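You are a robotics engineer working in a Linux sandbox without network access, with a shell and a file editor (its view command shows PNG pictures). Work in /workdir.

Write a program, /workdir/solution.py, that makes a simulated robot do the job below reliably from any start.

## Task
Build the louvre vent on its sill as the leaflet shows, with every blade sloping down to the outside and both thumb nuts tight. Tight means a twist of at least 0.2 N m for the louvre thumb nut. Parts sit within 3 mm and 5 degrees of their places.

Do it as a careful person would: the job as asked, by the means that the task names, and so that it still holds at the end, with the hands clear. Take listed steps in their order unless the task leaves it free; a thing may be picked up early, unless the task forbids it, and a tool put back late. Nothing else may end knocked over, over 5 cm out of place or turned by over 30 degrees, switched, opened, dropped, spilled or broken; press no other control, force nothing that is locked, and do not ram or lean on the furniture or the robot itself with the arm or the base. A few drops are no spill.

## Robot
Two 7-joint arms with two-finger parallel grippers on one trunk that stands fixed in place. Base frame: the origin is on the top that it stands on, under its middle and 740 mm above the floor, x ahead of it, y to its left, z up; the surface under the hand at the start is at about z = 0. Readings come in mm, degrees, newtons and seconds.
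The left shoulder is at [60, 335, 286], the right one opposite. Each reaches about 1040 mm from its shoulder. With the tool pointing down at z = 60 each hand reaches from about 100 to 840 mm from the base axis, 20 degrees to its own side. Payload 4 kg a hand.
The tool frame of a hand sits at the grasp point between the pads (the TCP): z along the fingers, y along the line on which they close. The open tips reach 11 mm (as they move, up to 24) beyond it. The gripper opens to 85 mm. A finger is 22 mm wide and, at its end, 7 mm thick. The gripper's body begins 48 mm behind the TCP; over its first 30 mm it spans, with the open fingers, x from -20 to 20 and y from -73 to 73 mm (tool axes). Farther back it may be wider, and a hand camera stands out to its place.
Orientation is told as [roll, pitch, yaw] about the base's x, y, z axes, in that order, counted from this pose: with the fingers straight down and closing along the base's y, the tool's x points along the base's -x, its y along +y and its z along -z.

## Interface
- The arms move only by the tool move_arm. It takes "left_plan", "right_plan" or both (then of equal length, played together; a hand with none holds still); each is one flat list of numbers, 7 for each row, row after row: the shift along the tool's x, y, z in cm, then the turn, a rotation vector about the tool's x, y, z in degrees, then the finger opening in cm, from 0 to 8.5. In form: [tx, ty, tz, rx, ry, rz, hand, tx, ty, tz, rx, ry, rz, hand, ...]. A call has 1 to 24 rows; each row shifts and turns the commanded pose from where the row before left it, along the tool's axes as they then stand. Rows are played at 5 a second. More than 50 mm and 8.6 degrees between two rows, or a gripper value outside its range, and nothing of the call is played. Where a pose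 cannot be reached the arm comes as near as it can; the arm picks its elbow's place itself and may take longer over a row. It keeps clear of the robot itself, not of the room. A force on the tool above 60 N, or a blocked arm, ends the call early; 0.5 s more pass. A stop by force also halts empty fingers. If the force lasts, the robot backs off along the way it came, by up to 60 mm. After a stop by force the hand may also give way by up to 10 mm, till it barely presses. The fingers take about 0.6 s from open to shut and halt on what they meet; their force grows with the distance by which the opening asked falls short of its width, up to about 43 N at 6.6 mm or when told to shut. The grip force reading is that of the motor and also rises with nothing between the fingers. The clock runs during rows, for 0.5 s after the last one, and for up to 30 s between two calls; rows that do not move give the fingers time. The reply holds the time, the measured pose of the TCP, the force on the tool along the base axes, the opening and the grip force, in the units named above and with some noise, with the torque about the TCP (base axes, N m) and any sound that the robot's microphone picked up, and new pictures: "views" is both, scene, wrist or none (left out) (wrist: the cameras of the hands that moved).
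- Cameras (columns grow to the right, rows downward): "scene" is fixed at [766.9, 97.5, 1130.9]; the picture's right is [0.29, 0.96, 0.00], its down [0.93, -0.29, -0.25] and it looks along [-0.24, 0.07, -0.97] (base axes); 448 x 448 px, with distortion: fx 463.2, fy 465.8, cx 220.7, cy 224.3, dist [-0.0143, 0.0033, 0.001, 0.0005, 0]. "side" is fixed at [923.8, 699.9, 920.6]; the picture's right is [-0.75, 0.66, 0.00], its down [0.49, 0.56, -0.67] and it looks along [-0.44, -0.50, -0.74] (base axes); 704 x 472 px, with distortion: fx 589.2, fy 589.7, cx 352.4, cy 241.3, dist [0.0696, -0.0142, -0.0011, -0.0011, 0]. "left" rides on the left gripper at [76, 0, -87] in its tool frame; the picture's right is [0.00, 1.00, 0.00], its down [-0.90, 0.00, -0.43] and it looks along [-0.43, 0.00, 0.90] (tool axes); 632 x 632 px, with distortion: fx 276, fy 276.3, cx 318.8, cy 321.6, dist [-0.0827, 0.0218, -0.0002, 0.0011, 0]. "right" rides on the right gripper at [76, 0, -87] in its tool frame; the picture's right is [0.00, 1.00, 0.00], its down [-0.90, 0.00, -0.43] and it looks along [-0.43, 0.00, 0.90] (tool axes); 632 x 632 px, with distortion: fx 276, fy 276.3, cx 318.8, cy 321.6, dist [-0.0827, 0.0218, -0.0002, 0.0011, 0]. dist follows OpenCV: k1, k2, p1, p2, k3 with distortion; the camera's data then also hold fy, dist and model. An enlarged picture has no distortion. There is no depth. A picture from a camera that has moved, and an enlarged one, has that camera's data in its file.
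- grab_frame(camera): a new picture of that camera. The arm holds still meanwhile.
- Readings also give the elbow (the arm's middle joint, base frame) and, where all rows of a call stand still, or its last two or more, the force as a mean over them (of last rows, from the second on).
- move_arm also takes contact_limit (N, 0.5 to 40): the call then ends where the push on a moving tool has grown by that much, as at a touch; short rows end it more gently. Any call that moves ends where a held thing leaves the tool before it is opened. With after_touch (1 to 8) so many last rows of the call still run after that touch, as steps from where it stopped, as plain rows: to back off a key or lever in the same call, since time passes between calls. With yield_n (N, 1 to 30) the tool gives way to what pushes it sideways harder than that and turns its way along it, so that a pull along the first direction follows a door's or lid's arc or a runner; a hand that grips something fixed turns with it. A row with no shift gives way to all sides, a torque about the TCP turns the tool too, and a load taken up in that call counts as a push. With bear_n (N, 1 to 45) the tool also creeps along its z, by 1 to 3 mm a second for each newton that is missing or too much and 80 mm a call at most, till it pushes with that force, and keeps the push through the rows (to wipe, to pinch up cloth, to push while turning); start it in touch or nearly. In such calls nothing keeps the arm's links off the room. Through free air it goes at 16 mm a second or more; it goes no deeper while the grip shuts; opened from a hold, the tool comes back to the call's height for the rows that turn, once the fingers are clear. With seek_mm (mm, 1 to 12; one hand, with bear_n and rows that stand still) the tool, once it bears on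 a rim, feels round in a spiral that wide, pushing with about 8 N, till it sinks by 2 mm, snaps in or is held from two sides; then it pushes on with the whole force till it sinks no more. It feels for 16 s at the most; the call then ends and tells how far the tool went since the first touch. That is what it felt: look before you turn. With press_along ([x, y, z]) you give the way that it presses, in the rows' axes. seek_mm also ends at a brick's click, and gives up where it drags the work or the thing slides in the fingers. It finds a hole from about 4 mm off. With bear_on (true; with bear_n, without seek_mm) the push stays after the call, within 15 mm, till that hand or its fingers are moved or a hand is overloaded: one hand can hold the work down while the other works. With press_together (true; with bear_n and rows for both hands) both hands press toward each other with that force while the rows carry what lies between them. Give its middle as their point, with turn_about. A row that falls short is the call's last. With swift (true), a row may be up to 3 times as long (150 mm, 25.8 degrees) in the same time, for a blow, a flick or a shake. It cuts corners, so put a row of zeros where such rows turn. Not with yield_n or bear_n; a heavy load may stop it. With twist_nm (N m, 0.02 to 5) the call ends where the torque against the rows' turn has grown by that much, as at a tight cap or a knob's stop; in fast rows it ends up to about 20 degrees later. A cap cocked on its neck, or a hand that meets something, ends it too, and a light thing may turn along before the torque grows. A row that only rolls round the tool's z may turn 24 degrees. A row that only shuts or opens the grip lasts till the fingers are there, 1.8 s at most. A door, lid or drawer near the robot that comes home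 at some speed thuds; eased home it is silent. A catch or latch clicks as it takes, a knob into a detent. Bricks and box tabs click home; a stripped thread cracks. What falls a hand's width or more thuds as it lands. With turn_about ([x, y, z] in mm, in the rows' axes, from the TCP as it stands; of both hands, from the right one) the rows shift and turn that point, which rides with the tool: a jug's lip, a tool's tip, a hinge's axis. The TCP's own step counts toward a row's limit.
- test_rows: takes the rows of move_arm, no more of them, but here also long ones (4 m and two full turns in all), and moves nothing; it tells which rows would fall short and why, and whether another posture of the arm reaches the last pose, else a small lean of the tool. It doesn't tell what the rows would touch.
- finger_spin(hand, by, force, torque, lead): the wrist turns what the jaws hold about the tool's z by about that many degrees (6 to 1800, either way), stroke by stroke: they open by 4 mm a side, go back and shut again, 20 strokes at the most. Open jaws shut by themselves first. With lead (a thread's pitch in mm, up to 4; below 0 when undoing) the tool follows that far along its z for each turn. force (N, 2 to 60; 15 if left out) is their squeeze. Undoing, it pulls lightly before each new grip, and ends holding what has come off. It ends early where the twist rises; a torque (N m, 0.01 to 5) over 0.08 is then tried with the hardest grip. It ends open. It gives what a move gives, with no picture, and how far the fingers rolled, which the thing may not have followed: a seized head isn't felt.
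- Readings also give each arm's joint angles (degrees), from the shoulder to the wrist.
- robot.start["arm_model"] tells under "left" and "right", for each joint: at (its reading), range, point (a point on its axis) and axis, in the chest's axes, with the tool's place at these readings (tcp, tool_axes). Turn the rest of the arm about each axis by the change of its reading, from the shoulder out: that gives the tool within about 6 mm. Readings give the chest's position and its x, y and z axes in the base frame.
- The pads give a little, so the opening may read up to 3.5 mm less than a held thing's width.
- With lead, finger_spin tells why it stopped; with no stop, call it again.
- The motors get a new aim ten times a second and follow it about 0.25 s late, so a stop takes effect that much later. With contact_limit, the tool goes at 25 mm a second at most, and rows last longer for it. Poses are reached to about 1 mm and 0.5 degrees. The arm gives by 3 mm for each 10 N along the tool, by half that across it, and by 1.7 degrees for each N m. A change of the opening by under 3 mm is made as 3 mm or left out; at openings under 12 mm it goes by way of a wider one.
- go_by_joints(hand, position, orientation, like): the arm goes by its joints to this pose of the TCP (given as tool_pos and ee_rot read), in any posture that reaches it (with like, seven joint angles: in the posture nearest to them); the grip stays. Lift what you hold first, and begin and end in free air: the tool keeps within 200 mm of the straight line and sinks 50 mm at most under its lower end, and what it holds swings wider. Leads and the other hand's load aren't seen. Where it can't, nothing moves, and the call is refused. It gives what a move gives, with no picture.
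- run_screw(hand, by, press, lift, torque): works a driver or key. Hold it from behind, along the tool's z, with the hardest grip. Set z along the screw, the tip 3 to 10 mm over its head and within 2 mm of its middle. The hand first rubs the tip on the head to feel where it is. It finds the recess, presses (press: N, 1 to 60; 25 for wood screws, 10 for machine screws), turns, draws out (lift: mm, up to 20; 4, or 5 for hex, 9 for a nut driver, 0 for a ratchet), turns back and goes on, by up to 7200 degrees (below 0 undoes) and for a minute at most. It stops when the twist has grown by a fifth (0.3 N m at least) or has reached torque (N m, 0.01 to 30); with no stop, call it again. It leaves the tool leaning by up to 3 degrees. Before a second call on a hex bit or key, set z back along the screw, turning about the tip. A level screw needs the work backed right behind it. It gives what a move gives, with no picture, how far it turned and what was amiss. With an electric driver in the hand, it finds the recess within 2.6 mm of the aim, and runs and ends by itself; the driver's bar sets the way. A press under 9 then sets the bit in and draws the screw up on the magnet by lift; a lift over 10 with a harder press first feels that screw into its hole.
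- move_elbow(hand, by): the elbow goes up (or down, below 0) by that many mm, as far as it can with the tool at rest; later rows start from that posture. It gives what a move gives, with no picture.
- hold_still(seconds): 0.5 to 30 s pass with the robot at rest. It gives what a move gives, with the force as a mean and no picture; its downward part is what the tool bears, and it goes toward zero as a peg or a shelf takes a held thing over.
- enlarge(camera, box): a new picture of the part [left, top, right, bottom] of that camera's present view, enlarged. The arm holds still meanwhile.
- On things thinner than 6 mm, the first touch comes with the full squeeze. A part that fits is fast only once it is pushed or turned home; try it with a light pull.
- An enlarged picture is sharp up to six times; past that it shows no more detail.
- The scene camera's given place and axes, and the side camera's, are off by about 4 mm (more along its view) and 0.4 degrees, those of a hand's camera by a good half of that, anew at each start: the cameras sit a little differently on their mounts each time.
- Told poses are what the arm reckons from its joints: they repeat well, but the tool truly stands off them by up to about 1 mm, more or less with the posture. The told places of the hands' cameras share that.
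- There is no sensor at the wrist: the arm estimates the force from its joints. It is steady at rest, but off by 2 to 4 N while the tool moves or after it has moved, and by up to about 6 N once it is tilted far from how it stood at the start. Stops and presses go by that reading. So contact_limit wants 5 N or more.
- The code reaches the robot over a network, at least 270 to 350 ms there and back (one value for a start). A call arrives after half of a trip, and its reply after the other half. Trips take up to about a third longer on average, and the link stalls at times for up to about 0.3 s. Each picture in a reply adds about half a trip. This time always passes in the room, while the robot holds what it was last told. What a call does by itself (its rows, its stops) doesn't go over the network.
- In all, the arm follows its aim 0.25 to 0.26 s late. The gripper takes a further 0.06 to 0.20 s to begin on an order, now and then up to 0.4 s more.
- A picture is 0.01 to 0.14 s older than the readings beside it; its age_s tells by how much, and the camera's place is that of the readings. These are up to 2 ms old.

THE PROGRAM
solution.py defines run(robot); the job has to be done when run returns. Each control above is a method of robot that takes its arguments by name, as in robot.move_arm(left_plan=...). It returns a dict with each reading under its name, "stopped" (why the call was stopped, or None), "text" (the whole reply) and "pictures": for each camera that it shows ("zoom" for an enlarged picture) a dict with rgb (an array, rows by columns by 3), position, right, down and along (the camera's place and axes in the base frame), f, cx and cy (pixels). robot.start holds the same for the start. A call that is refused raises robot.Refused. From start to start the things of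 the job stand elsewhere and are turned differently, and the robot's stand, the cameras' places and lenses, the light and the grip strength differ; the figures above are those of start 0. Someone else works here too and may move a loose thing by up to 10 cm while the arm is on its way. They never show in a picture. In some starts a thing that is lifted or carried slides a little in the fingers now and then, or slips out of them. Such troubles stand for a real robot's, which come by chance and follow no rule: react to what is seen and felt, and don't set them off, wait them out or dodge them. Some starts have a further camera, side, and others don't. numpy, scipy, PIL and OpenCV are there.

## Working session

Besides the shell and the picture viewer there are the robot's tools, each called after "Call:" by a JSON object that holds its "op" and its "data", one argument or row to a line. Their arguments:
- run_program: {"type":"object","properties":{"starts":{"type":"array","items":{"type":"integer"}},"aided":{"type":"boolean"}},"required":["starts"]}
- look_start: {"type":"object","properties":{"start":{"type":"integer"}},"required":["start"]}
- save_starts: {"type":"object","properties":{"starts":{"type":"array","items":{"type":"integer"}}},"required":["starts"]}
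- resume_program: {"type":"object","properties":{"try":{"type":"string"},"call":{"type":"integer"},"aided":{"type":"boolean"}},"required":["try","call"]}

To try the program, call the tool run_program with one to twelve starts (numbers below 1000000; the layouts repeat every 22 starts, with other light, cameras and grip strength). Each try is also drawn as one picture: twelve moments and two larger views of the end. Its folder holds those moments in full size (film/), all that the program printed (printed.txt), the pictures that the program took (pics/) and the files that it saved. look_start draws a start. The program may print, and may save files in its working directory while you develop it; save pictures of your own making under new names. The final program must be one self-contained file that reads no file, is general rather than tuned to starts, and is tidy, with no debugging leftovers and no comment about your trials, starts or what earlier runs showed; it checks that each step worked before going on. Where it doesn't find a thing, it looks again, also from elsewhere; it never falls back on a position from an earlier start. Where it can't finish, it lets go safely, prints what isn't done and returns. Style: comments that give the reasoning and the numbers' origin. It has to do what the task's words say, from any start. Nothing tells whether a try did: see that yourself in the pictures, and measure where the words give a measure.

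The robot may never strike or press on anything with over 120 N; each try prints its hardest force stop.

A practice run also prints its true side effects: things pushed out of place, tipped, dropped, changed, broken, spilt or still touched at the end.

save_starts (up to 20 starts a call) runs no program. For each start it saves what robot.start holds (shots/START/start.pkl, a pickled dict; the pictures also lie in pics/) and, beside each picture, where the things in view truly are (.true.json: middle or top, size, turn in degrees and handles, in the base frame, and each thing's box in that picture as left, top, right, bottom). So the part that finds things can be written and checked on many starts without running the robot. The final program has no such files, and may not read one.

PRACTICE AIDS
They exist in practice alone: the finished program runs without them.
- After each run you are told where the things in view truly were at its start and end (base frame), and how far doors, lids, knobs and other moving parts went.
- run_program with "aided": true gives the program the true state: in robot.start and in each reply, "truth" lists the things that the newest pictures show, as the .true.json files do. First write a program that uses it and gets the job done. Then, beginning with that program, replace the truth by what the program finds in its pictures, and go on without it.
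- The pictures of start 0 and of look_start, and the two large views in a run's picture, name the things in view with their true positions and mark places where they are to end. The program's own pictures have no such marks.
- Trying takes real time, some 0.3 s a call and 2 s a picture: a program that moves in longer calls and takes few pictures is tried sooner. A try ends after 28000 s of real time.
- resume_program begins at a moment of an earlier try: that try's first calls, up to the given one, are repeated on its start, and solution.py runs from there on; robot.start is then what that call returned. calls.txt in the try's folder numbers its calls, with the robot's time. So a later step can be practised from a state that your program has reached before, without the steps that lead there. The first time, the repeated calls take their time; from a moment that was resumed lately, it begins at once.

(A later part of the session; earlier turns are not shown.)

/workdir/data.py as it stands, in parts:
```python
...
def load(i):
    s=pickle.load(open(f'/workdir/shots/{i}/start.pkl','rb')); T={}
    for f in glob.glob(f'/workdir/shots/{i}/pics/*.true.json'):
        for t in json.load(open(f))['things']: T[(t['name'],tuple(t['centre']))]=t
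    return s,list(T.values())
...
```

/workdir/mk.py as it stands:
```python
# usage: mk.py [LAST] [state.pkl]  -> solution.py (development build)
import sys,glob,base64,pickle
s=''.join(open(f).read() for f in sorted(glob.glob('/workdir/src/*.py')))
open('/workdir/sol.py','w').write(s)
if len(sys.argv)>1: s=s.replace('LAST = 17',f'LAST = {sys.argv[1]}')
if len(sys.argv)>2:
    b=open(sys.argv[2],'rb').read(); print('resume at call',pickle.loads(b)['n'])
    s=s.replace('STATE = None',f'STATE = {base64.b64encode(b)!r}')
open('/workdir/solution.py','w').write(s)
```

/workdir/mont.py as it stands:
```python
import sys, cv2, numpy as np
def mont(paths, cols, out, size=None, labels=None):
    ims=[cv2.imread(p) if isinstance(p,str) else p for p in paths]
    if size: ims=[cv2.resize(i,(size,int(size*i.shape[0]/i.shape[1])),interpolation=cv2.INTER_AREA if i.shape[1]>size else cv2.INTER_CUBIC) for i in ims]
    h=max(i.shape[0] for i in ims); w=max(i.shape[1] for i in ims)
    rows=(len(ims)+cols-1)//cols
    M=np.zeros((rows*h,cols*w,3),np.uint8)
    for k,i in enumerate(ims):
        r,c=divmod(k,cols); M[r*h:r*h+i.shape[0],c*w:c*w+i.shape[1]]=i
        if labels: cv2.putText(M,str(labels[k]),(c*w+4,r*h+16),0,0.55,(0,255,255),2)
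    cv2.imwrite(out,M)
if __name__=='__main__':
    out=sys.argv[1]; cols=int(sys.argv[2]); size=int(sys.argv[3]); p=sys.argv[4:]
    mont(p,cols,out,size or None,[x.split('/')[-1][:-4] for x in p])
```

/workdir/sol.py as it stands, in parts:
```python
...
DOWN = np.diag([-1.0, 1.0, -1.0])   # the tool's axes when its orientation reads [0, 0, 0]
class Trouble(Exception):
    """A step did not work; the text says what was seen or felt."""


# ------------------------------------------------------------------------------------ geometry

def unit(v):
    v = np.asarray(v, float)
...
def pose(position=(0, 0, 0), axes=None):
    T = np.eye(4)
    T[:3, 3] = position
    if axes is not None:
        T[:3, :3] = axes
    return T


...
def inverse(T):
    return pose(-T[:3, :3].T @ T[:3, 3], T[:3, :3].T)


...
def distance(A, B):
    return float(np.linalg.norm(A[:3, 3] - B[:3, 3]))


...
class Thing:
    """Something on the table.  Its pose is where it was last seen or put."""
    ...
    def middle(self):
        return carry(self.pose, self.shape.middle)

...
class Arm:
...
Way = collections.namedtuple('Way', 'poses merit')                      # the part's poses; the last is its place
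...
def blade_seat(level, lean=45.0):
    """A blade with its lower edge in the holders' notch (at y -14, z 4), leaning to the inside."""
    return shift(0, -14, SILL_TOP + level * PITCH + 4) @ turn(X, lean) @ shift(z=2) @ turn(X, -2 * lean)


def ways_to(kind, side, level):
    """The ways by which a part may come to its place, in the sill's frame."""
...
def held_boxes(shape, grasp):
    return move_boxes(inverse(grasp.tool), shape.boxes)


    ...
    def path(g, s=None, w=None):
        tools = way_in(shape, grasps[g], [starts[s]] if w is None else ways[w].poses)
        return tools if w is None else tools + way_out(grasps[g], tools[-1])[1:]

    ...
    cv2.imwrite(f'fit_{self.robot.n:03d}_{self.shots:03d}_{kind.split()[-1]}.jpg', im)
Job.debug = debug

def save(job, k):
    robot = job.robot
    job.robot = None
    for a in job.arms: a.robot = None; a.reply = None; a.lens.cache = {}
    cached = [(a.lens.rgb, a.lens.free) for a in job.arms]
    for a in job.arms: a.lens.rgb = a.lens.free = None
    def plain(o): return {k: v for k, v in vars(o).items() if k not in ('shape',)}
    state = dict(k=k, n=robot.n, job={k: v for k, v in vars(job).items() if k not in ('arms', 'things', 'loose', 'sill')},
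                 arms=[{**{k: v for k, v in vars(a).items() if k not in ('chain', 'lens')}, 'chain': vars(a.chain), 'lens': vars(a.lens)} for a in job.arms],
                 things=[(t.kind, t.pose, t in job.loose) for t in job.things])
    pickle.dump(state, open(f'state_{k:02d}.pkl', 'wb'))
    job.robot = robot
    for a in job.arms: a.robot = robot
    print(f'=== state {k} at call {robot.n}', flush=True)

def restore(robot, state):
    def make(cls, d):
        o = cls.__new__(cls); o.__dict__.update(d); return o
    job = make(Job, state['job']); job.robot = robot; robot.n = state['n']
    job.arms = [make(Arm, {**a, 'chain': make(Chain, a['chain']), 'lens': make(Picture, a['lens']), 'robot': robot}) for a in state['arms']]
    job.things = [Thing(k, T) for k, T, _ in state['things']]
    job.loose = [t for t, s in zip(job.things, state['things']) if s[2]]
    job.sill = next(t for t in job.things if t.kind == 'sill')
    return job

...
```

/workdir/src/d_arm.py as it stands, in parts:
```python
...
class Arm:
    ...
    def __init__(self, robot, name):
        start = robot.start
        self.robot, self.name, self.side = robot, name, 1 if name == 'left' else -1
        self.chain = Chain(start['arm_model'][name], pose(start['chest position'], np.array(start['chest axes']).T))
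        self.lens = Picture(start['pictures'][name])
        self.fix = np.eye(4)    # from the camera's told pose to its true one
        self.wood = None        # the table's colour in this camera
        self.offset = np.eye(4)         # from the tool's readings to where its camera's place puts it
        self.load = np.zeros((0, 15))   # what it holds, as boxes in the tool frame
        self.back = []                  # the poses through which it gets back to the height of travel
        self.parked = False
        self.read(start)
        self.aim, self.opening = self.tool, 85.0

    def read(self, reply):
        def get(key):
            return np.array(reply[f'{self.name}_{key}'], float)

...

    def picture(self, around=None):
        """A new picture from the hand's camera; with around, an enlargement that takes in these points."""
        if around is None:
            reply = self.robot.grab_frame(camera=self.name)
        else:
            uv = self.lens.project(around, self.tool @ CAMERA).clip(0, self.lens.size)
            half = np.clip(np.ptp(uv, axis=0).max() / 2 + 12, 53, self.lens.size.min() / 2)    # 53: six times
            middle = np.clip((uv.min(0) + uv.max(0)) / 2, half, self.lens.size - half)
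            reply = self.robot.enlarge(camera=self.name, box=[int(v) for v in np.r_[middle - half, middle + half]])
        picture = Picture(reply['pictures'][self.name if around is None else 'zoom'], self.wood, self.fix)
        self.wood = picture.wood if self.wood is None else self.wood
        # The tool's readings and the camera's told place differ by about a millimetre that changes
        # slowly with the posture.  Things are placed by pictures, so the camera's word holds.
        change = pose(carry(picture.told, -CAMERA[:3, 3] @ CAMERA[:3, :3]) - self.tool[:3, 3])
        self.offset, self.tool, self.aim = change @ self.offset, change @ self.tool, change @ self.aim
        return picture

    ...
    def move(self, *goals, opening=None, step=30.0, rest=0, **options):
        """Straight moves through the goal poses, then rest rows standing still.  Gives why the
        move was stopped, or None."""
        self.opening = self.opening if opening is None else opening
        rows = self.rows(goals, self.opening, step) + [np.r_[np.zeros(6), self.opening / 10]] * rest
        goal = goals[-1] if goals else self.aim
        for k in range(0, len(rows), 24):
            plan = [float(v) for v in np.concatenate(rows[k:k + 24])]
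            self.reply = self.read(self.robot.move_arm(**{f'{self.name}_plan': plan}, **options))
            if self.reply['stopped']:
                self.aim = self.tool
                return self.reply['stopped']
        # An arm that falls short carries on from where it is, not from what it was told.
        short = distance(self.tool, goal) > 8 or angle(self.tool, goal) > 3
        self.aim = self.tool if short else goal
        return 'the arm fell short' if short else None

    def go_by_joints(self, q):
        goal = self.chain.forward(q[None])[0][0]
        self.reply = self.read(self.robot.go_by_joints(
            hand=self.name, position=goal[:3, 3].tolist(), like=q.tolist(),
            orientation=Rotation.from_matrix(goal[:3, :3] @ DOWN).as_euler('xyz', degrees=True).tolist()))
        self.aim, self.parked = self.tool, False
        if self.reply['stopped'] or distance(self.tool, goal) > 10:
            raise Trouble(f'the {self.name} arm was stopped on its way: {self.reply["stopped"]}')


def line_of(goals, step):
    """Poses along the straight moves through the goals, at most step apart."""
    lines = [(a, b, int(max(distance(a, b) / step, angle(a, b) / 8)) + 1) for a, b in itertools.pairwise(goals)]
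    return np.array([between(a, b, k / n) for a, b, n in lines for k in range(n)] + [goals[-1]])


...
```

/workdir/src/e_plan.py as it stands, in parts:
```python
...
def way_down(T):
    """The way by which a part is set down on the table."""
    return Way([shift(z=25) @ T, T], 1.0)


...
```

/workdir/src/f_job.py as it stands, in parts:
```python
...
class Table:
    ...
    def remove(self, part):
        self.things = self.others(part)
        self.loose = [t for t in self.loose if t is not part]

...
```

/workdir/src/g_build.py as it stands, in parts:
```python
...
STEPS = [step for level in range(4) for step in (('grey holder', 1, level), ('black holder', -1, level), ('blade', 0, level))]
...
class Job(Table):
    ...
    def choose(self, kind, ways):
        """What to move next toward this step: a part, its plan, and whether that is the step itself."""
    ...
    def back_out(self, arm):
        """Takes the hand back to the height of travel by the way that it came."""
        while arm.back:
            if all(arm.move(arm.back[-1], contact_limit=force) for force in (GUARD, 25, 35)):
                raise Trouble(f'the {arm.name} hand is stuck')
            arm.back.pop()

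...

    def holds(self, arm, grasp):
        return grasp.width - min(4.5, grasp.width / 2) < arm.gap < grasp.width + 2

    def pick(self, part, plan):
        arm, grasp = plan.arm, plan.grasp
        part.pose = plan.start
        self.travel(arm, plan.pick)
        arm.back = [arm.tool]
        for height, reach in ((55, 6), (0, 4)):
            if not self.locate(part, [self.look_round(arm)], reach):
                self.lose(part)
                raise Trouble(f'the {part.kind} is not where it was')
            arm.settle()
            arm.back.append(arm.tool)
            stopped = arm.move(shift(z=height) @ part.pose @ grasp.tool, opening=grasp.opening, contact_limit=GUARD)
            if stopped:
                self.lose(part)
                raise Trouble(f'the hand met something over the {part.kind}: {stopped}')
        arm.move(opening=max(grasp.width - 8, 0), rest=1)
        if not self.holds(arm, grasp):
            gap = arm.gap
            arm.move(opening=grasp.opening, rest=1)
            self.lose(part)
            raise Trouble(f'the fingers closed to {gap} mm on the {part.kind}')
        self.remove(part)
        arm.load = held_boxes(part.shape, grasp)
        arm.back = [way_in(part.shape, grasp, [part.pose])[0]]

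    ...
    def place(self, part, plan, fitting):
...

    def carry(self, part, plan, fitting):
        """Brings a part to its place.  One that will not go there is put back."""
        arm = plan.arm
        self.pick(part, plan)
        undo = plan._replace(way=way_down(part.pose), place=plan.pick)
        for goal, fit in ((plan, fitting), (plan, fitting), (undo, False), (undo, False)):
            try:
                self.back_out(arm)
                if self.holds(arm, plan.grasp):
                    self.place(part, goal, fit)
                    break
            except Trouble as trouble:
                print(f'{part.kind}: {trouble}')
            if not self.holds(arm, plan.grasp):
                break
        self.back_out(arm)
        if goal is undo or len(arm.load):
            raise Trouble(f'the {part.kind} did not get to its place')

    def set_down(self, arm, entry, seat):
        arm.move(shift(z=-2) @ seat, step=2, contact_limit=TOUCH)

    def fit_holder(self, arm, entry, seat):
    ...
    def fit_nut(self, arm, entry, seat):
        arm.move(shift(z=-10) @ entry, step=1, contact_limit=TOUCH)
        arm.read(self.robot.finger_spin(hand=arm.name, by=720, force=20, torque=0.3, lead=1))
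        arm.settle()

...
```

```bash
cd /workdir && python3 - <<'E'
p='src/a_base.py'; s=open(p).read()
s=s.replace('''    """A step did not work; the text says what was seen or felt."""
''','''    """A step did not work; the text says what was seen or felt."""


class Slipped(Trouble):
    """What a hand held has left its fingers."""
''')
open(p,'w').write(s)

p='src/d_arm.py'; s=open(p).read()
s=s.replace('''        self.load = np.zeros((0, 15))   # what it holds, as boxes in the tool frame
''','''        self.load = np.zeros((0, 15))   # what it holds, as boxes in the tool frame
        self.width = 0.0                # and how wide that is between the fingers
''')
s=s.replace('''    def picture(self, around=None):''','''    def grips(self, width):
        # The pads give by up to 3.5 mm; on a thin blade they cannot give by half of it.
        return width - min(4.5, width / 2) < self.gap < width + 2

    def call(self, control, **arguments):
        """Works one of the robot's controls.  Gives why it was stopped, or None."""
        self.reply = self.read(getattr(self.robot, control)(**arguments))
        stopped = self.reply['stopped']
        if self.width and (self.gap < self.width and not self.grips(self.width) or 'left the tool' in str(stopped)):
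            self.aim = self.tool
            raise Slipped(f'it slipped out of the {self.name} hand')
        return stopped

    def let_go(self, opening):
        self.load, self.width = self.load[:0], 0.0
        self.move(opening=opening, rest=1)

    def picture(self, around=None):''')
s=s.replace('''            self.reply = self.read(self.robot.move_arm(**{f'{self.name}_plan': plan}, **options))
            if self.reply['stopped']:
                self.aim = self.tool
                return self.reply['stopped']
''','''            stopped = self.call('move_arm', **{f'{self.name}_plan': plan}, **options)
            if stopped:
                self.aim = self.tool
                return stopped
''')
old=s[s.index("        self.reply = self.read(self.robot.go_by_joints("):s.index("def line_of")]
new='''        self.parked, self.back = False, []
        stopped = self.call('go_by_joints', hand=self.name, position=goal[:3, 3].tolist(), like=q.tolist(),
                            orientation=Rotation.from_matrix(goal[:3, :3] @ DOWN).as_euler('xyz', degrees=True).tolist())
        self.aim = self.tool
        if stopped or distance(self.tool, goal) > 10:
            raise Trouble(f'the {self.name} arm was stopped on its way: {stopped}')


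'''
s=s.replace(old,new)
open(p,'w').write(s)

p='src/g_build.py'; s=open(p).read()
s=s.replace('''    def holds(self, arm, grasp):
        return grasp.width - min(4.5, grasp.width / 2) < arm.gap < grasp.width + 2

''','')
s=s.replace('''        if not self.holds(arm, grasp):
            gap = arm.gap
            arm.move(opening=grasp.opening, rest=1)
''','''        if not arm.grips(grasp.width):
            gap = arm.gap
            arm.let_go(grasp.opening)
''')
s=s.replace("        arm.load = held_boxes(part.shape, grasp)\n","        arm.load, arm.width = held_boxes(part.shape, grasp), grasp.width\n")
s=s.replace('''        arm.move(opening=grasp.opening, rest=1)
        arm.load = arm.load[:0]
        part.pose''','''        arm.let_go(grasp.opening)
        part.pose''')
old=s[s.index("    def carry("):s.index("    def set_down(")]
new='''    def carry(self, part, plan, fitting):
        """Brings a part to its place.  One that will not go there is put back."""
        arm = plan.arm
        self.pick(part, plan)
        undo = plan._replace(way=way_down(part.pose), place=plan.pick)
        for goal in (plan, plan, undo, undo):
            try:
                self.back_out(arm)
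                self.place(part, goal, fitting and goal is plan)
                break
            except Slipped:
                part.pose = arm.tool @ inverse(plan.grasp.tool)
                self.missing.append(part)
                arm.let_go(plan.grasp.opening)
                raise
            except Trouble as trouble:
                print(f'{part.kind}: {trouble}')
        self.back_out(arm)
        if goal is undo:
            raise Trouble('it did not get to its place')

'''
s=s.replace(old,new)
s=s.replace('''        arm.read(self.robot.finger_spin(hand=arm.name, by=720, force=20, torque=0.3, lead=1))
''','''        arm.width = 0
        arm.call('finger_spin', hand=arm.name, by=720, force=20, torque=0.3, lead=1)
''')
open(p,'w').write(s)

p='src/z_dev.py'; s=open(p).read()
s=s.replace("Job.debug = debug","Table.debug = debug")
s=s.replace("if k not in ('arms', 'things', 'loose', 'sill')}","if k not in ('arms', 'things', 'loose', 'sill', 'missing')}")
s=s.replace("""things=[(t.kind, t.pose, t in job.loose) for t in job.things])""","""things=[(t.kind, t.pose, t in job.loose) for t in job.things], missing=[(t.kind, t.pose) for t in job.missing])""")
s=s.replace("""    job.sill = next(""","""    job.missing = [Thing(*m) for m in state.get('missing', [])]
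    for a in job.arms: a.back = []; a.width = 0.0
    if getattr(job, 'spots', None) is None:
        hull = ConvexHull([t.middle()[:2] for t in job.things]).equations
        grid = np.array(list(itertools.product(range(0, 900, 20), range(-600, 600, 20), [0.0])))
        job.spots = grid[(grid[:, :2] @ hull[:, :2].T + hull[:, 2]).max(1) < 0]
    job.sill = next(""")
open(p,'w').write(s)
E
python3 mk.py 17 runs/014_start8/state_07.pkl && python3 - <<'E'
import sys,time,pickle
sys.path.insert(0,'/workdir')
from sol import *
class R: n=0
job=restore(R(),pickle.load(open('/workdir/runs/014_start8/state_07.pkl','rb')))
for k in range(7,17):
    kind,side,level=STEPS[k]
    ways = [Way([job.sill.pose @ T for T in way.poses], way.merit) for way in ways_to(kind, side, level)]
    t=time.time()
    part,plan,f=job.choose(kind,ways)
    print(k,kind,f,plan.arm.name,round(plan.merit,2),round(time.time()-t,1))
    part.pose=plan.way.poses[-1]; job.loose.remove(part)
    if kind=='blade': part.pose=job.sill.pose@blade_seat(level)
E
```

```text
resume at call 172
7 black holder True left 0.64 0.6
8 blade True left 0.4 2.5
9 grey holder True right 0.85 0.2
10 black holder True right 0.84 0.2
11 blade True left 0.42 1.5
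12 channel True left 0.33 0.2
13 channel True right 0.33 0.1
14 head True right 0.77 0.1
15 nut True right 0.65 0.4
16 nut True right 0.61 0.2
```

Call:
{"op": "resume_program", "data": {
  "try": "014_start8",
  "call": 172
}}

```text
start 8: the program ran to its end; ended at 1265 s after 189 calls; force stops 0; side effects: none; picture: runs/015_start8/film.png
truly, at the start (base frame, mm): blade holder middle [619.0, -121.0, 20.0], turned 124.0 degrees; blade holder middle [334.0, 118.0, 20.0], turned 140.0 degrees; louvre blade middle [467.0, 53.0, 31.0], turned 140.0 degrees; blade holder middle [656.0, -168.0, 20.0], turned 113.0 degrees; blade holder middle [318.0, 193.0, 20.0], turned 129.0 degrees; louvre blade middle [444.0, 26.0, 31.0], turned 140.0 degrees; blade holder middle [550.0, -179.0, 20.0], turned 142.0 degrees; blade holder middle [222.0, 26.0, 20.0], turned 138.0 degrees; louvre blade middle [422.0, 0.0, 31.0], turned 140.0 degrees; blade holder middle [530.0, -266.0, 20.0], turned 170.0 degrees; blade holder middle [224.0, 120.0, 20.0], turned 152.0 degrees; louvre blade middle [399.0, -27.0, 31.0], turned 140.0 degrees; louvre head middle [123.0, 157.0, 6.0], turned -127.0 degrees; jamb channel middle [361.0, -324.0, 80.0], turned 134.0 degrees; jamb channel middle [136.0, -100.0, 80.0], turned -48.0 degrees; louvre thumb nut middle [703.0, -232.0, 8.0], turned 105.0 degrees
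truly, at the end (base frame, mm): blade holder middle [415.0, -202.0, 120.0], turned 135.0 degrees; blade holder middle [265.0, -52.0, 160.0], turned 135.0 degrees; louvre blade middle [340.0, -127.0, 161.0], turned 135.0 degrees; blade holder middle [415.0, -202.0, 40.0], turned 136.0 degrees; blade holder middle [265.0, -52.0, 120.0], turned 135.0 degrees; louvre blade middle [340.0, -127.0, 121.0], turned 135.0 degrees; blade holder middle [415.0, -202.0, 80.0], turned 135.0 degrees; blade holder middle [265.0, -52.0, 40.0], turned 135.0 degrees; louvre blade middle [339.0, -127.0, 81.0], turned 135.0 degrees; blade holder middle [416.0, -202.0, 160.0], turned 135.0 degrees; blade holder middle [265.0, -52.0, 80.0], turned 135.0 degrees; louvre blade middle [373.0, -94.0, 11.0], turned 135.0 degrees; louvre head middle [340.0, -128.0, 179.0], turned -45.0 degrees; jamb channel middle [417.0, -203.0, 100.0], turned 135.0 degrees; jamb channel middle [264.0, -51.0, 100.0], turned -45.0 degrees; louvre thumb nut middle [257.0, -59.0, 198.0], turned -16.0 degrees
9    8.  ]
#345 1164s go_by_joints right {'dq': 2} [670.8, -333.9, 261.1] [-0.2, -0.2, 150.0] F [-0.2, 1.6, 1.6] M [-0.18, -0.06, 0.2] gap 42.5 0.0 
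#346 grab_frame right
    locate nut 0.52 0.87 [-2.1  -0.46  0.   -0.   -0.   -0.  ]
#347 1172s move_arm right {'contact_limit': 14} [667.8, -334.2, 82.7] [0.0, 0.2, 150.1] F [-1.1, 1.1, 1.6] M [-0.05, -0.13, 0.19] gap 42.5 0.0 
#348 grab_frame right
    locate nut 0.61 0.63 [-0.16  0.46  0.   -0.    0.   -0.  ]
#349 1176s move_arm right {'contact_limit': 14} [667.4, -333.3, 28.7] [0.0, 0.2, 150.1] F [-0.3, 0.5, 2.2] M [-0.08, -0.16, 0.08] gap 42.5 0.1 
#350 1178s move_arm right {} [667.4, -333.2, 28.7] [0.0, 0.2, 150.1] F [-0.3, 0.7, 2.2] M [-0.11, -0.09, 0.15] gap 26.6 30.4 
#351 1188s move_arm right {'contact_limit': 14} [667.5, -332.6, 262.0] [0.0, 0.3, 150.1] F [-0.6, 0.7, -0.3] M [-0.07, -0.17, 0.11] gap 26.6 30.3 
#352 1196s go_by_joints right {'dq': 2} [420.0, -207.0, 261.2] [0.1, -0.1, 44.9] F [0.1, 0.3, 1.0] M [0.03, -0.05, 0.16] gap 26.6 30.5 
#353 grab_frame right
    sill 0.68 [0.53 1.35 0.2  0.   0.   0.1 ]
#354 enlarge right
    held nut 0.76 0.98 [ 2.92 -0.22 -5.02  0.08  0.35 -0.01]
#355 1199s move_arm right {'contact_limit': 14} [420.2, -205.8, 225.6] [0.1, 0.0, 45.0] F [0.4, -0.2, 1.6] M [-0.09, 0.06, 0.21] gap 26.6 30.4 
#356 1201s move_arm right {'contact_limit': 8} [420.1, -205.7, 224.5] [0.1, -0.5, 44.9] F [0.8, 0.4, 0.1] M [-0.01, 0.11, 0.11] gap 26.6 30.8 stopped in row 6 (right hand): the force on the tool changed by as much as was asked; the commanded pose now lies on the row's line, as far along as the tool got
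#357 1260s finger_spin right {'by': 720, 'force': 20, 'torque': 0.3, 'lead': 1} [418.1, -206.1, 223.1] [-0.6, 0.0, 44.5] F [-0.4, 0.5, 1.3] M [-0.05, 0.0, 0.21] gap 40.7 0.1 
      TEXT 0, 0.0, 1.0]] | fingers rolled: 720.0 | strokes: 5 []
    at seat [-112.07    1.96  199.47] [ 1.96 -0.43 13.47  0.68 -0.36 -0.5 ]
#358 1261s move_arm right {} [418.1, -206.1, 223.1] [-0.6, 0.0, 44.5] F [-0.4, 0.5, 1.2] M [-0.05, -0.02, 0.21] gap 40.7 0.0 
#359 1263s move_arm right {'contact_limit': 14} [418.3, -206.3, 253.4] [-0.7, 0.0, 44.5] F [0.5, -0.1, 1.1] M [0.05, 0.13, 0.0] gap 40.7 0.0 
#360 1264s move_arm right {'contact_limit': 14} [418.7, -206.0, 263.8] [-0.7, 0.0, 44.5] F [-0.2, 0.1, 1.0] M [0.01, 0.01, 0.15] gap 40.7 0.1 
#361 grab_frame right
    sill 0.7 [ 0.65  1.25  0.21  0.   -0.    0.08]
    check 0.77 [0.13 0.01 5.78 0.37 0.14 0.09]
=== state 17 at call 361
wall 733 cpu 14
```

```bash
cd /workdir && cut -c1-200 runs/015_start8/printed.txt | grep -v "^#" | head -150
```

```text
=== state 7 at call 172
    PLAN black holder True -1 2 left 0.64 lean 40.0 40.0 [ 620.04 -120.86   20.  ]
    locate black holder 0.64 0.86 [-0.07 -0.85 -0.    0.    0.    0.15]
    locate black holder 0.69 0.94 [ 0.47  0.51 -0.    0.    0.    0.09]
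    sill 0.5 [ 0.    0.32  0.    0.    0.   -0.01]
    held black holder 0.56 0.99 [ 0.09  0.57 -0.71 -0.24 -0.27  0.35]
    at seat [-112.02    0.66  100.71] [ 0.48  0.66  0.71 -0.12  0.02  0.23]
    sill 0.74 [ 0.2  -0.18  0.1   0.   -0.    0.04]
    check 0.86 [-0.64  0.61 -1.32  0.57  1.12  0.46]
=== state 8 at call 194
    PLAN blade True 0 2 left 0.4 lean 0.0 25.0 [444.36  26.35  30.5 ]
    locate blade 0.86 1.0 [ 1.03  1.08  0.    0.    0.   -0.17]
    locate blade 0.85 1.0 [-0.31 -0.09  0.    0.   -0.   -0.06]
    sill 0.67 [ 0.11  0.49 -0.04 -0.   -0.   -0.02]
    held blade 0 0.98 [-0.52  0.7  -1.11 -0.02  0.33  0.04]
    at seat [ -0.15 -13.78 105.81] [ 0.15 -1.16  0.28 -0.42 -0.19  0.24]
    sill 0.72 [ 0.02  0.3  -0.05 -0.    0.    0.  ]
    check 0.86 [-0.35  0.29  0.68  0.55 -0.27 -0.1 ]
=== state 9 at call 214
    PLAN grey holder True 1 3 right 0.85 lean 20.0 20.0 [333.75 116.7   20.  ]
    locate grey holder 0.64 0.82 [ 0.08 -0.54  0.    0.    0.    0.9 ]
    locate grey holder 0.62 0.87 [ 0.58 -0.17  0.   -0.    0.   -0.91]
    sill 0.6 [-0.62  1.91  0.21  0.    0.    0.13]
    held grey holder 0.62 0.99 [ 0.91 -0.25 -1.31 -0.02 -0.1   0.08]
    at seat [112.87  -0.97 140.98] [ 0.37 -0.97  0.98  0.18  0.1  -0.08]
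    sill 0.7 [-0.31  1.37  0.4   0.    0.    0.05]
    check 0.9 [-0.53  0.16  1.17  0.1   0.41  0.1 ]
=== state 10 at call 235
    PLAN black holder True -1 3 right 0.84 lean 0.0 0.0 [ 530.68 -266.61   20.  ]
    locate black holder 0.66 0.94 [ 0.61 -0.12 -0.    0.    0.   -0.23]
    locate black holder 0.71 0.92 [ 0.67 -0.73  0.    0.    0.   -0.45]
    sill 0.72 [ 0.66  0.94  0.23  0.    0.   -0.01]
    held black holder 0.65 0.99 [ 0.15 -0.21 -1.34  0.06 -0.28 -0.18]
    at seat [-112.41    0.4   141.23] [ 0.09  0.4   1.23  0.14  0.02 -0.21]
    sill 0.73 [ 0.58  1.35  0.19  0.   -0.    0.09]
    check 0.79 [ 0.32  0.18 -0.2   0.23  0.41 -0.16]
=== state 11 at call 253
    PLAN blade True 0 3 left 0.42 lean 0.0 25.0 [466.96  53.04  30.5 ]
    locate blade 0.85 1.0 [ 1.11  1.36  0.   -0.    0.   -0.15]
    locate blade 0.83 1.0 [-0.02 -0.5   0.   -0.    0.    0.02]
    sill 0.79 [ 0.08  0.35 -0.02 -0.   -0.   -0.03]
    held blade 0 0.95 [-0.53  0.7  -1.16 -0.02  0.37  0.03]
    at seat [ -0.04 -14.5  145.9 ] [ 0.04 -0.47  0.06 -0.02 -0.14 -0.  ]
    sill 0.69 [ 0.13  0.59 -0.17 -0.    0.    0.02]
    check 1.0 [-0.02  0.22  0.67  0.43 -0.06 -0.04]
=== state 12 at call 274
    PLAN channel True 1 0 left 0.33 lean 0.0 0.0 [ 136.21 -100.48   80.  ]
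    locate channel 0.62 0.69 [-2.84  1.62  0.    0.    0.    1.77]
    locate channel 0.6 0.77 [ 1.57 -0.24 -0.    0.   -0.   -1.85]
    sill 0.7 [-0.12  0.72 -0.    0.   -0.    0.01]
    held channel 0.55 0.82 [ 1.1   0.57 -0.27 -0.02 -0.31  0.02]
    at seat [107.43  -0.65  20.22] [1.07 0.65 0.22 0.28 0.11 0.16]
    sill 0.43 [ 0.27 -0.    0.04  0.    0.   -0.03]
    check 0.78 [ 0.    0.3  -0.25  0.1   0.24  0.19]
=== state 13 at call 291
    PLAN channel True -1 0 right 0.33 lean 0.0 0.0 [ 361.58 -323.82   80.  ]
    locate channel 0.57 0.89 [ 0.62  1.04 -0.    0.   -0.   -0.69]
    locate channel 0.69 0.95 [-0.09 -0.08  0.   -0.   -0.   -0.17]
    sill 0.65 [ 0.34  1.    0.02 -0.    0.   -0.  ]
    held channel 0.71 0.83 [ 0.03 -0.3  -1.71 -0.17  0.12 -0.07]
    at seat [-108.36   -0.09   21.43] [ 0.14 -0.09  1.43  0.13 -0.02  0.26]
    sill 0.38 [ 0.59  1.19  0.21 -0.   -0.    0.02]
    check 0.87 [ 0.67  1.06  0.01  0.14 -0.11  0.15]
=== state 14 at call 310
    PLAN head True 0 0 right 0.77 lean 0.0 0.0 [123.55 155.52   6.  ]
    locate head 0.62 0.97 [ 1.15 -0.44 -0.   -0.   -0.   -0.02]
    locate head 0.56 0.85 [-0.24  0.3  -0.   -0.   -0.    0.01]
    sill 0.0 [0. 0. 0. 0. 0. 0.]
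    held head 0.54 0.93 [-0.4  -0.29 -0.78 -0.06  0.9  -0.21]
    at seat [  0.66   0.27 180.4 ] [ 0.66  0.27  6.4   0.36 -0.2   0.01]
    sill 0.75 [ 0.51  0.78 -0.16 -0.   -0.    0.13]
    check 0.99 [-0.21 -0.4  -1.1  -0.09 -0.17  0.08]
=== state 15 at call 327
    PLAN nut True 1 0 right 0.65 lean 0.0 0.0 [ 704.37 -231.95    8.  ]
    locate nut 0.44 0.79 [-2.27  1.64 -0.   -0.    0.    0.  ]
    locate nut 0.63 0.73 [ 0.58 -0.04  0.    0.    0.    0.  ]
    sill 0.54 [-0.4   1.04  0.4  -0.    0.    0.09]
    held nut 0.72 0.98 [ 3.25 -0.31 -4.97  0.02  0.99 -0.01]
      TEXT 0, 0.0, 1.0]] | fingers rolled: 120.0 | strokes: 2 | stopped: the grip shut on nothing []
    at seat [117.24   0.13 210.04] [-2.48  4.04 24.04  0.81  0.11 59.7 ]
    sill 0.54 [ 0.08  1.18  0.19  0.   -0.    0.11]
    check 0.53 [-2.19 -0.41  1.63  0.46 -0.31 -0.04]
=== state 16 at call 344
    PLAN nut True -1 0 right 0.61 lean 0.0 0.0 [ 670.35 -333.69    8.  ]
    locate nut 0.52 0.87 [-2.1  -0.46  0.   -0.   -0.   -0.  ]
    locate nut 0.61 0.63 [-0.16  0.46  0.   -0.    0.   -0.  ]
    sill 0.68 [0.53 1.35 0.2  0.   0.   0.1 ]
    held nut 0.76 0.98 [ 2.92 -0.22 -5.02  0.08  0.35 -0.01]
      TEXT 0, 0.0, 1.0]] | fingers rolled: 720.0 | strokes: 5 []
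    at seat [-112.07    1.96  199.47] [ 1.96 -0.43 13.47  0.68 -0.36 -0.5 ]
    sill 0.7 [ 0.65  1.25  0.21  0.   -0.    0.08]
    check 0.77 [0.13 0.01 5.78 0.37 0.14 0.09]
=== state 17 at call 361
wall 733 cpu 14
```

View /workdir/runs/015_start8/film.png

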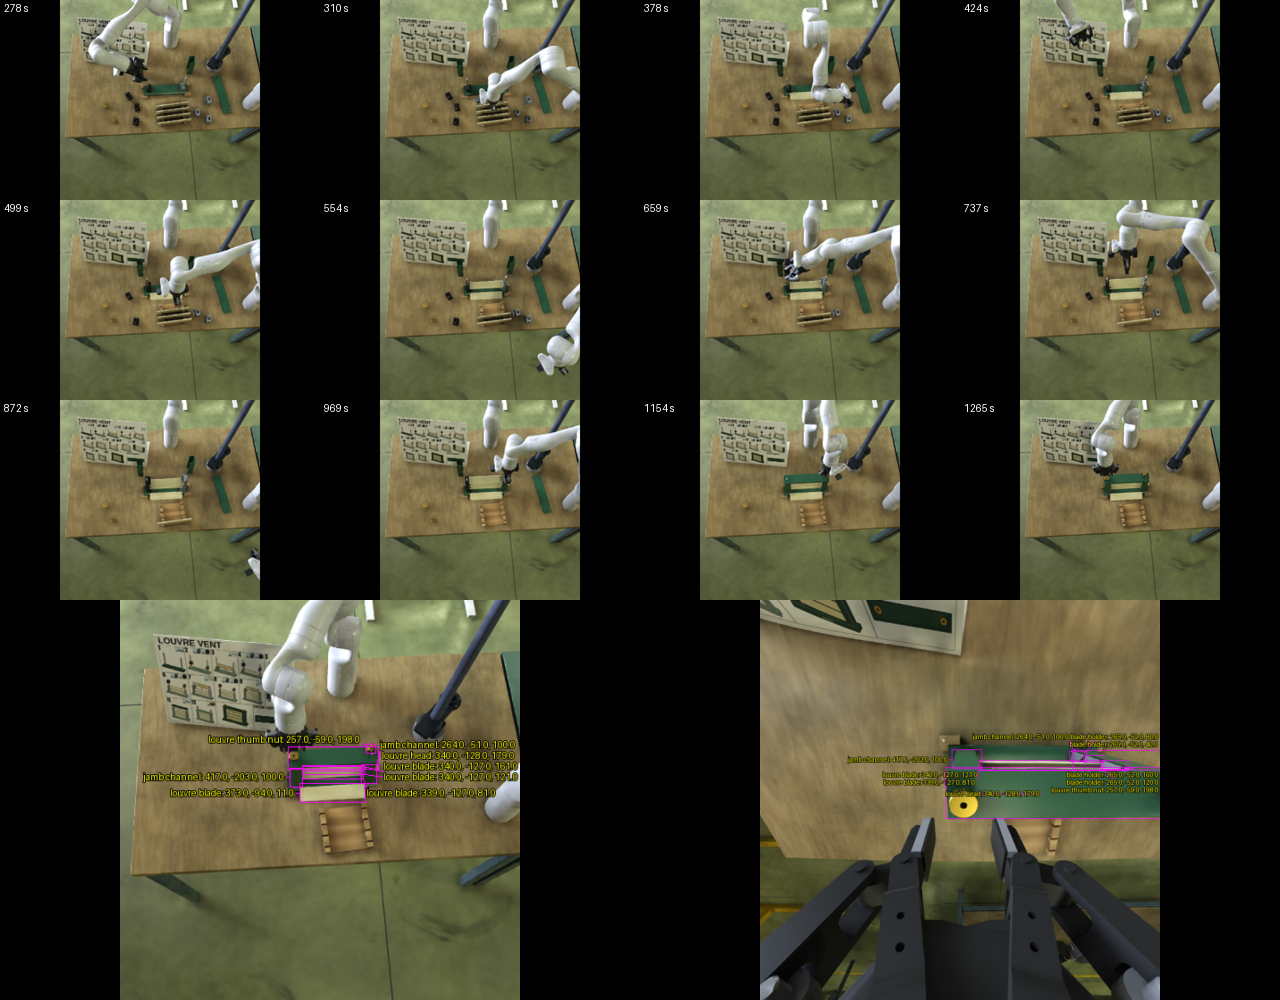

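```bash
cd /workdir && ls runs/015_start8 runs/015_start8/film; ls runs/015_start8/pics | head -8; cut -c1-230 runs/015_start8/printed.txt | sed -n '/state 12/,/state 16/p' | grep -v "go_by_joints\|grab_frame\|enlarge\|locate"; python3 mont.py v/m.png 3 500 runs/015_start8/fit_2[89]*channel.jpg runs/015_start8/fit_3*head.jpg runs/015_start8/fit_3*nut.jpg
```

```text
runs/015_start8:
calls.txt
film
film.png
fit_186_017_holder.jpg
fit_194_018_holder.jpg
fit_207_019_blade.jpg
fit_207_020_blade.jpg
fit_214_021_blade.jpg
fit_227_022_holder.jpg
fit_235_023_holder.jpg
fit_245_024_holder.jpg
fit_253_025_holder.jpg
fit_267_026_blade.jpg
fit_267_027_blade.jpg
fit_274_028_blade.jpg
fit_284_029_channel.jpg
fit_291_030_channel.jpg
fit_303_031_channel.jpg
fit_310_032_channel.jpg
fit_321_033_head.jpg
fit_327_034_head.jpg
fit_337_035_nut.jpg
fit_344_036_nut.jpg
fit_354_037_nut.jpg
fit_361_038_nut.jpg
pics
printed.txt
solution.py
state_07.pkl
state_08.pkl
state_09.pkl
state_10.pkl
state_11.pkl
state_12.pkl
state_13.pkl
state_14.pkl
state_15.pkl
state_16.pkl
state_17.pkl

runs/015_start8/film:
00_278s.png
01_310s.png
02_378s.png
03_424s.png
04_499s.png
05_554s.png
06_659s.png
07_737s.png
08_872s.png
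09_969s.png
10_1154s.png
11_1265s.png
210_right.json
210_right.png
216_left.json
216_left.png
218_left.json
218_left.png
225_left.json
225_left.png
=== state 12 at call 274
    PLAN channel True 1 0 left 0.33 lean 0.0 0.0 [ 136.21 -100.48   80.  ]
#277 931s move_arm left {'contact_limit': 14} [132.2, -95.5, 206.5] [0.0, -0.2, 133.9] F [-3.0, -2.4, 3.9] M [0.28, -0.46, 0.08] gap 60.8 0.0 
#279 935s move_arm left {'contact_limit': 14} [134.2, -97.2, 151.9] [-0.1, 0.1, 132.4] F [-1.6, 0.1, 1.8] M [0.0, -0.22, 0.14] gap 60.8 0.1 
#280 936s move_arm left {} [133.9, -97.2, 152.3] [-0.1, 0.2, 132.4] F [-1.8, 0.0, 2.1] M [0.0, -0.26, 0.12] gap 45.4 30.7 
#281 946s move_arm left {'contact_limit': 14} [133.1, -96.9, 385.4] [-0.1, 0.2, 132.4] F [-1.7, -1.1, -1.4] M [0.13, -0.19, -0.1] gap 45.4 30.2 
    sill 0.7 [-0.12  0.72 -0.    0.   -0.    0.01]
    held channel 0.55 0.82 [ 1.1   0.57 -0.27 -0.02 -0.31  0.02]
#285 959s move_arm left {'contact_limit': 14} [235.6, -22.4, 173.5] [0.1, 0.1, 134.8] F [-2.3, -2.0, 1.6] M [0.3, -0.24, 0.17] gap 45.4 30.3 
#286 964s move_arm left {'contact_limit': 8} [261.5, -49.1, 173.5] [-0.4, 0.2, 135.2] F [-4.6, 2.5, 1.1] M [-0.13, -0.05, 0.03] gap 45.4 31.3 
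#287 966s move_arm left {'contact_limit': 8} [261.5, -48.9, 172.4] [-0.3, 0.2, 135.1] F [-4.6, 3.4, 3.9] M [-0.29, -0.06, 0.1] gap 45.4 30.9 
    at seat [107.43  -0.65  20.22] [1.07 0.65 0.22 0.28 0.11 0.16]
#288 967s move_arm left {} [261.6, -48.9, 172.4] [-0.3, 0.2, 135.1] F [-2.3, 1.3, 1.8] M [-0.31, -0.25, 0.12] gap 61.6 0.0 
#289 969s move_arm left {'contact_limit': 14} [262.3, -49.7, 203.3] [-0.5, 0.3, 135.5] F [-2.2, -2.6, 0.3] M [0.31, -0.26, -0.15] gap 61.6 0.1 
#290 972s move_arm left {'contact_limit': 14} [261.9, -50.0, 253.5] [-0.6, 0.3, 135.5] F [-1.4, -2.7, 0.2] M [0.44, -0.16, -0.24] gap 61.6 0.0 
    sill 0.43 [ 0.27 -0.    0.04  0.    0.   -0.03]
    check 0.78 [ 0.    0.3  -0.25  0.1   0.24  0.19]
=== state 13 at call 291
    PLAN channel True -1 0 right 0.33 lean 0.0 0.0 [ 361.58 -323.82   80.  ]
#296 994s move_arm right {'contact_limit': 14} [362.1, -326.3, 207.4] [0.1, -0.1, -46.3] F [-0.1, 1.5, 1.4] M [-0.23, -0.07, 0.14] gap 61.2 0.0 
#298 998s move_arm right {'contact_limit': 14} [360.6, -326.5, 151.8] [0.1, -0.1, -46.3] F [0.1, 1.4, 1.4] M [-0.07, -0.04, 0.14] gap 61.2 0.0 
#299 1000s move_arm right {} [360.9, -326.1, 152.0] [0.1, -0.2, -46.3] F [0.2, 1.5, 1.6] M [-0.11, -0.04, 0.12] gap 45.4 30.5 
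#300 1010s move_arm right {'contact_limit': 14} [360.8, -326.8, 385.0] [0.1, -0.2, -46.3] F [0.0, 1.8, -1.1] M [-0.17, -0.13, 0.07] gap 45.4 30.0 
    sill 0.65 [ 0.34  1.    0.02 -0.    0.   -0.  ]
    held channel 0.71 0.83 [ 0.03 -0.3  -1.71 -0.17  0.12 -0.07]
#304 1024s move_arm right {'contact_limit': 14} [442.4, -231.8, 171.7] [-0.2, 0.1, -45.0] F [-0.6, -0.1, 1.4] M [0.03, -0.25, 0.22] gap 45.4 30.5 
#305 1029s move_arm right {'contact_limit': 8} [418.4, -205.8, 171.7] [-0.3, -0.1, -44.9] F [-1.5, -1.4, 1.1] M [-0.03, -0.27, 0.21] gap 45.4 30.0 
#306 1030s move_arm right {'contact_limit': 8} [418.6, -205.9, 171.7] [-0.3, -0.1, -44.9] F [-2.9, -1.5, 8.0] M [-0.02, -0.2, 0.22] gap 45.4 30.1 
    at seat [-108.36   -0.09   21.43] [ 0.14 -0.09  1.43  0.13 -0.02  0.26]
#307 1032s move_arm right {} [418.5, -205.9, 171.7] [-0.3, 0.0, -44.9] F [-0.8, -0.5, 1.2] M [0.06, -0.27, 0.2] gap 61.2 0.0 
#308 1034s move_arm right {'contact_limit': 14} [418.8, -206.0, 201.5] [-0.2, -0.1, -44.9] F [-0.8, 0.8, 1.3] M [-0.1, -0.26, 0.1] gap 61.2 0.0 
#309 1037s move_arm right {'contact_limit': 14} [419.1, -206.1, 251.6] [-0.2, -0.1, -44.9] F [0.1, 0.2, 1.2] M [0.04, 0.0, 0.16] gap 61.2 0.1 
    sill 0.38 [ 0.59  1.19  0.21 -0.   -0.    0.02]
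    check 0.87 [ 0.67  1.06  0.01  0.14 -0.11  0.15]
=== state 14 at call 310
    PLAN head True 0 0 right 0.77 lean 0.0 0.0 [123.55 155.52   6.  ]
#313 1050s move_arm right {'contact_limit': 14} [111.3, 139.6, 78.2] [0.0, 0.1, 53.4] F [-0.5, 0.8, 2.0] M [-0.16, -0.06, 0.2] gap 68.4 0.0 
#315 1054s move_arm right {'contact_limit': 14} [111.9, 140.3, 23.4] [0.0, 0.1, 53.4] F [0.6, 0.0, 1.0] M [0.05, 0.12, 0.11] gap 68.4 0.1 
#316 1056s move_arm right {} [111.7, 140.1, 23.2] [-0.1, -0.5, 53.4] F [0.4, 0.1, 1.1] M [0.01, 0.03, 0.19] gap 51.8 30.4 
#317 1066s move_arm right {'contact_limit': 14} [111.0, 139.2, 255.9] [-0.1, -0.4, 53.3] F [-1.0, 0.4, 0.2] M [-0.1, -0.16, 0.04] gap 51.8 30.5 
    sill 0.0 [0. 0. 0. 0. 0. 0.]
    held head 0.54 0.93 [-0.4  -0.29 -0.78 -0.06  0.9  -0.21]
#322 1082s move_arm right {'contact_limit': 14} [353.8, -142.5, 225.2] [-0.3, -0.9, 134.5] F [-1.3, 0.6, -0.2] M [-0.02, -0.2, 0.22] gap 51.8 30.4 
#323 1086s move_arm right {'contact_limit': 10} [353.8, -141.9, 203.3] [0.3, -1.1, 134.7] F [-0.2, 0.2, 1.8] M [-0.15, -0.1, 0.22] gap 51.8 30.5 stopped in row 15 (right hand): the force on the tool changed by as much as was asked
    at seat [  0.66   0.27 180.4 ] [ 0.66  0.27  6.4   0.36 -0.2   0.01]
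#324 1088s move_arm right {} [353.9, -141.7, 203.3] [0.2, -1.1, 134.8] F [0.3, 1.1, 1.4] M [-0.11, -0.11, 0.18] gap 68.4 0.0 
#325 1090s move_arm right {'contact_limit': 14} [353.9, -141.3, 233.1] [0.2, -1.1, 134.8] F [0.1, 1.6, 1.3] M [-0.16, -0.06, 0.18] gap 68.4 0.1 
#326 1092s move_arm right {'contact_limit': 14} [353.7, -141.2, 250.9] [0.2, -1.0, 134.8] F [1.5, 1.1, 0.5] M [-0.17, 0.21, 0.12] gap 68.8 0.1 
    sill 0.75 [ 0.51  0.78 -0.16 -0.   -0.    0.13]
    check 0.99 [-0.21 -0.4  -1.1  -0.09 -0.17  0.08]
=== state 15 at call 327
    PLAN nut True 1 0 right 0.65 lean 0.0 0.0 [ 704.37 -231.95    8.  ]
#330 1108s move_arm right {'contact_limit': 14} [701.7, -231.7, 83.2] [-0.1, 0.3, -149.9] F [-1.0, 0.2, 1.6] M [-0.04, -0.22, 0.08] gap 42.5 0.0 
#332 1111s move_arm right {'contact_limit': 14} [701.3, -231.5, 28.4] [0.1, -0.2, -150.0] F [0.1, 0.1, 1.9] M [0.05, -0.04, 0.12] gap 42.5 0.1 
#333 1113s move_arm right {} [701.0, -231.7, 28.6] [0.1, -0.2, -150.0] F [0.4, 0.0, 2.1] M [0.09, -0.01, 0.25] gap 25.9 30.2 
#334 1124s move_arm right {'contact_limit': 14} [700.9, -230.4, 262.9] [1.8, 4.5, -149.9] F [0.3, 0.1, 0.4] M [0.06, -0.06, 0.17] gap 25.9 30.6 
    sill 0.54 [-0.4   1.04  0.4  -0.    0.    0.09]
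    held nut 0.72 0.98 [ 3.25 -0.31 -4.97  0.02  0.99 -0.01]
#338 1131s move_arm right {'contact_limit': 14} [257.6, -49.9, 226.3] [0.2, -0.7, -164.8] F [0.2, 0.1, 1.2] M [0.01, -0.03, 0.16] gap 25.9 30.7 
#339 1134s move_arm right {'contact_limit': 8} [257.9, -49.5, 225.4] [0.1, -0.5, -164.9] F [1.3, 0.5, 2.6] M [0.08, -0.05, 0.24] gap 25.9 30.6 stopped in row 7 (right hand): the force on the tool changed by as much as was asked; t
#340 1154s finger_spin right {'by': 720, 'force': 20, 'torque': 0.3, 'lead': 1} [256.2, -49.1, 233.9] [-0.7, -0.7, -105.3] F [0.2, 0.6, 1.6] M [-0.03, -0.04, 0.21] gap 0.0 25.0 the grip shut on nothing
      TEXT 0, 0.0, 1.0]] | fingers rolled: 120.0 | strokes: 2 | stopped: the grip shut on nothing []
    at seat [117.24   0.13 210.04] [-2.48  4.04 24.04  0.81  0.11 59.7 ]
#341 1156s move_arm right {} [256.2, -49.0, 234.2] [-0.7, -0.7, -105.2] F [0.6, 0.5, 1.5] M [0.01, 0.03, 0.11] gap 42.5 0.0 
#342 1158s move_arm right {'contact_limit': 14} [256.1, -49.5, 264.2] [-0.7, -0.6, -105.3] F [0.8, 0.6, 1.2] M [0.01, 0.06, 0.12] gap 42.8 0.1 
#343 1159s move_arm right {'contact_limit': 14} [256.3, -48.9, 274.2] [-0.7, -0.7, -105.3] F [0.7, 1.2, 1.0] M [-0.21, 0.06, 0.16] gap 42.5 0.0 
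    sill 0.54 [ 0.08  1.18  0.19  0.   -0.    0.11]
    check 0.53 [-2.19 -0.41  1.63  0.46 -0.31 -0.04]
=== state 16 at call 344
```

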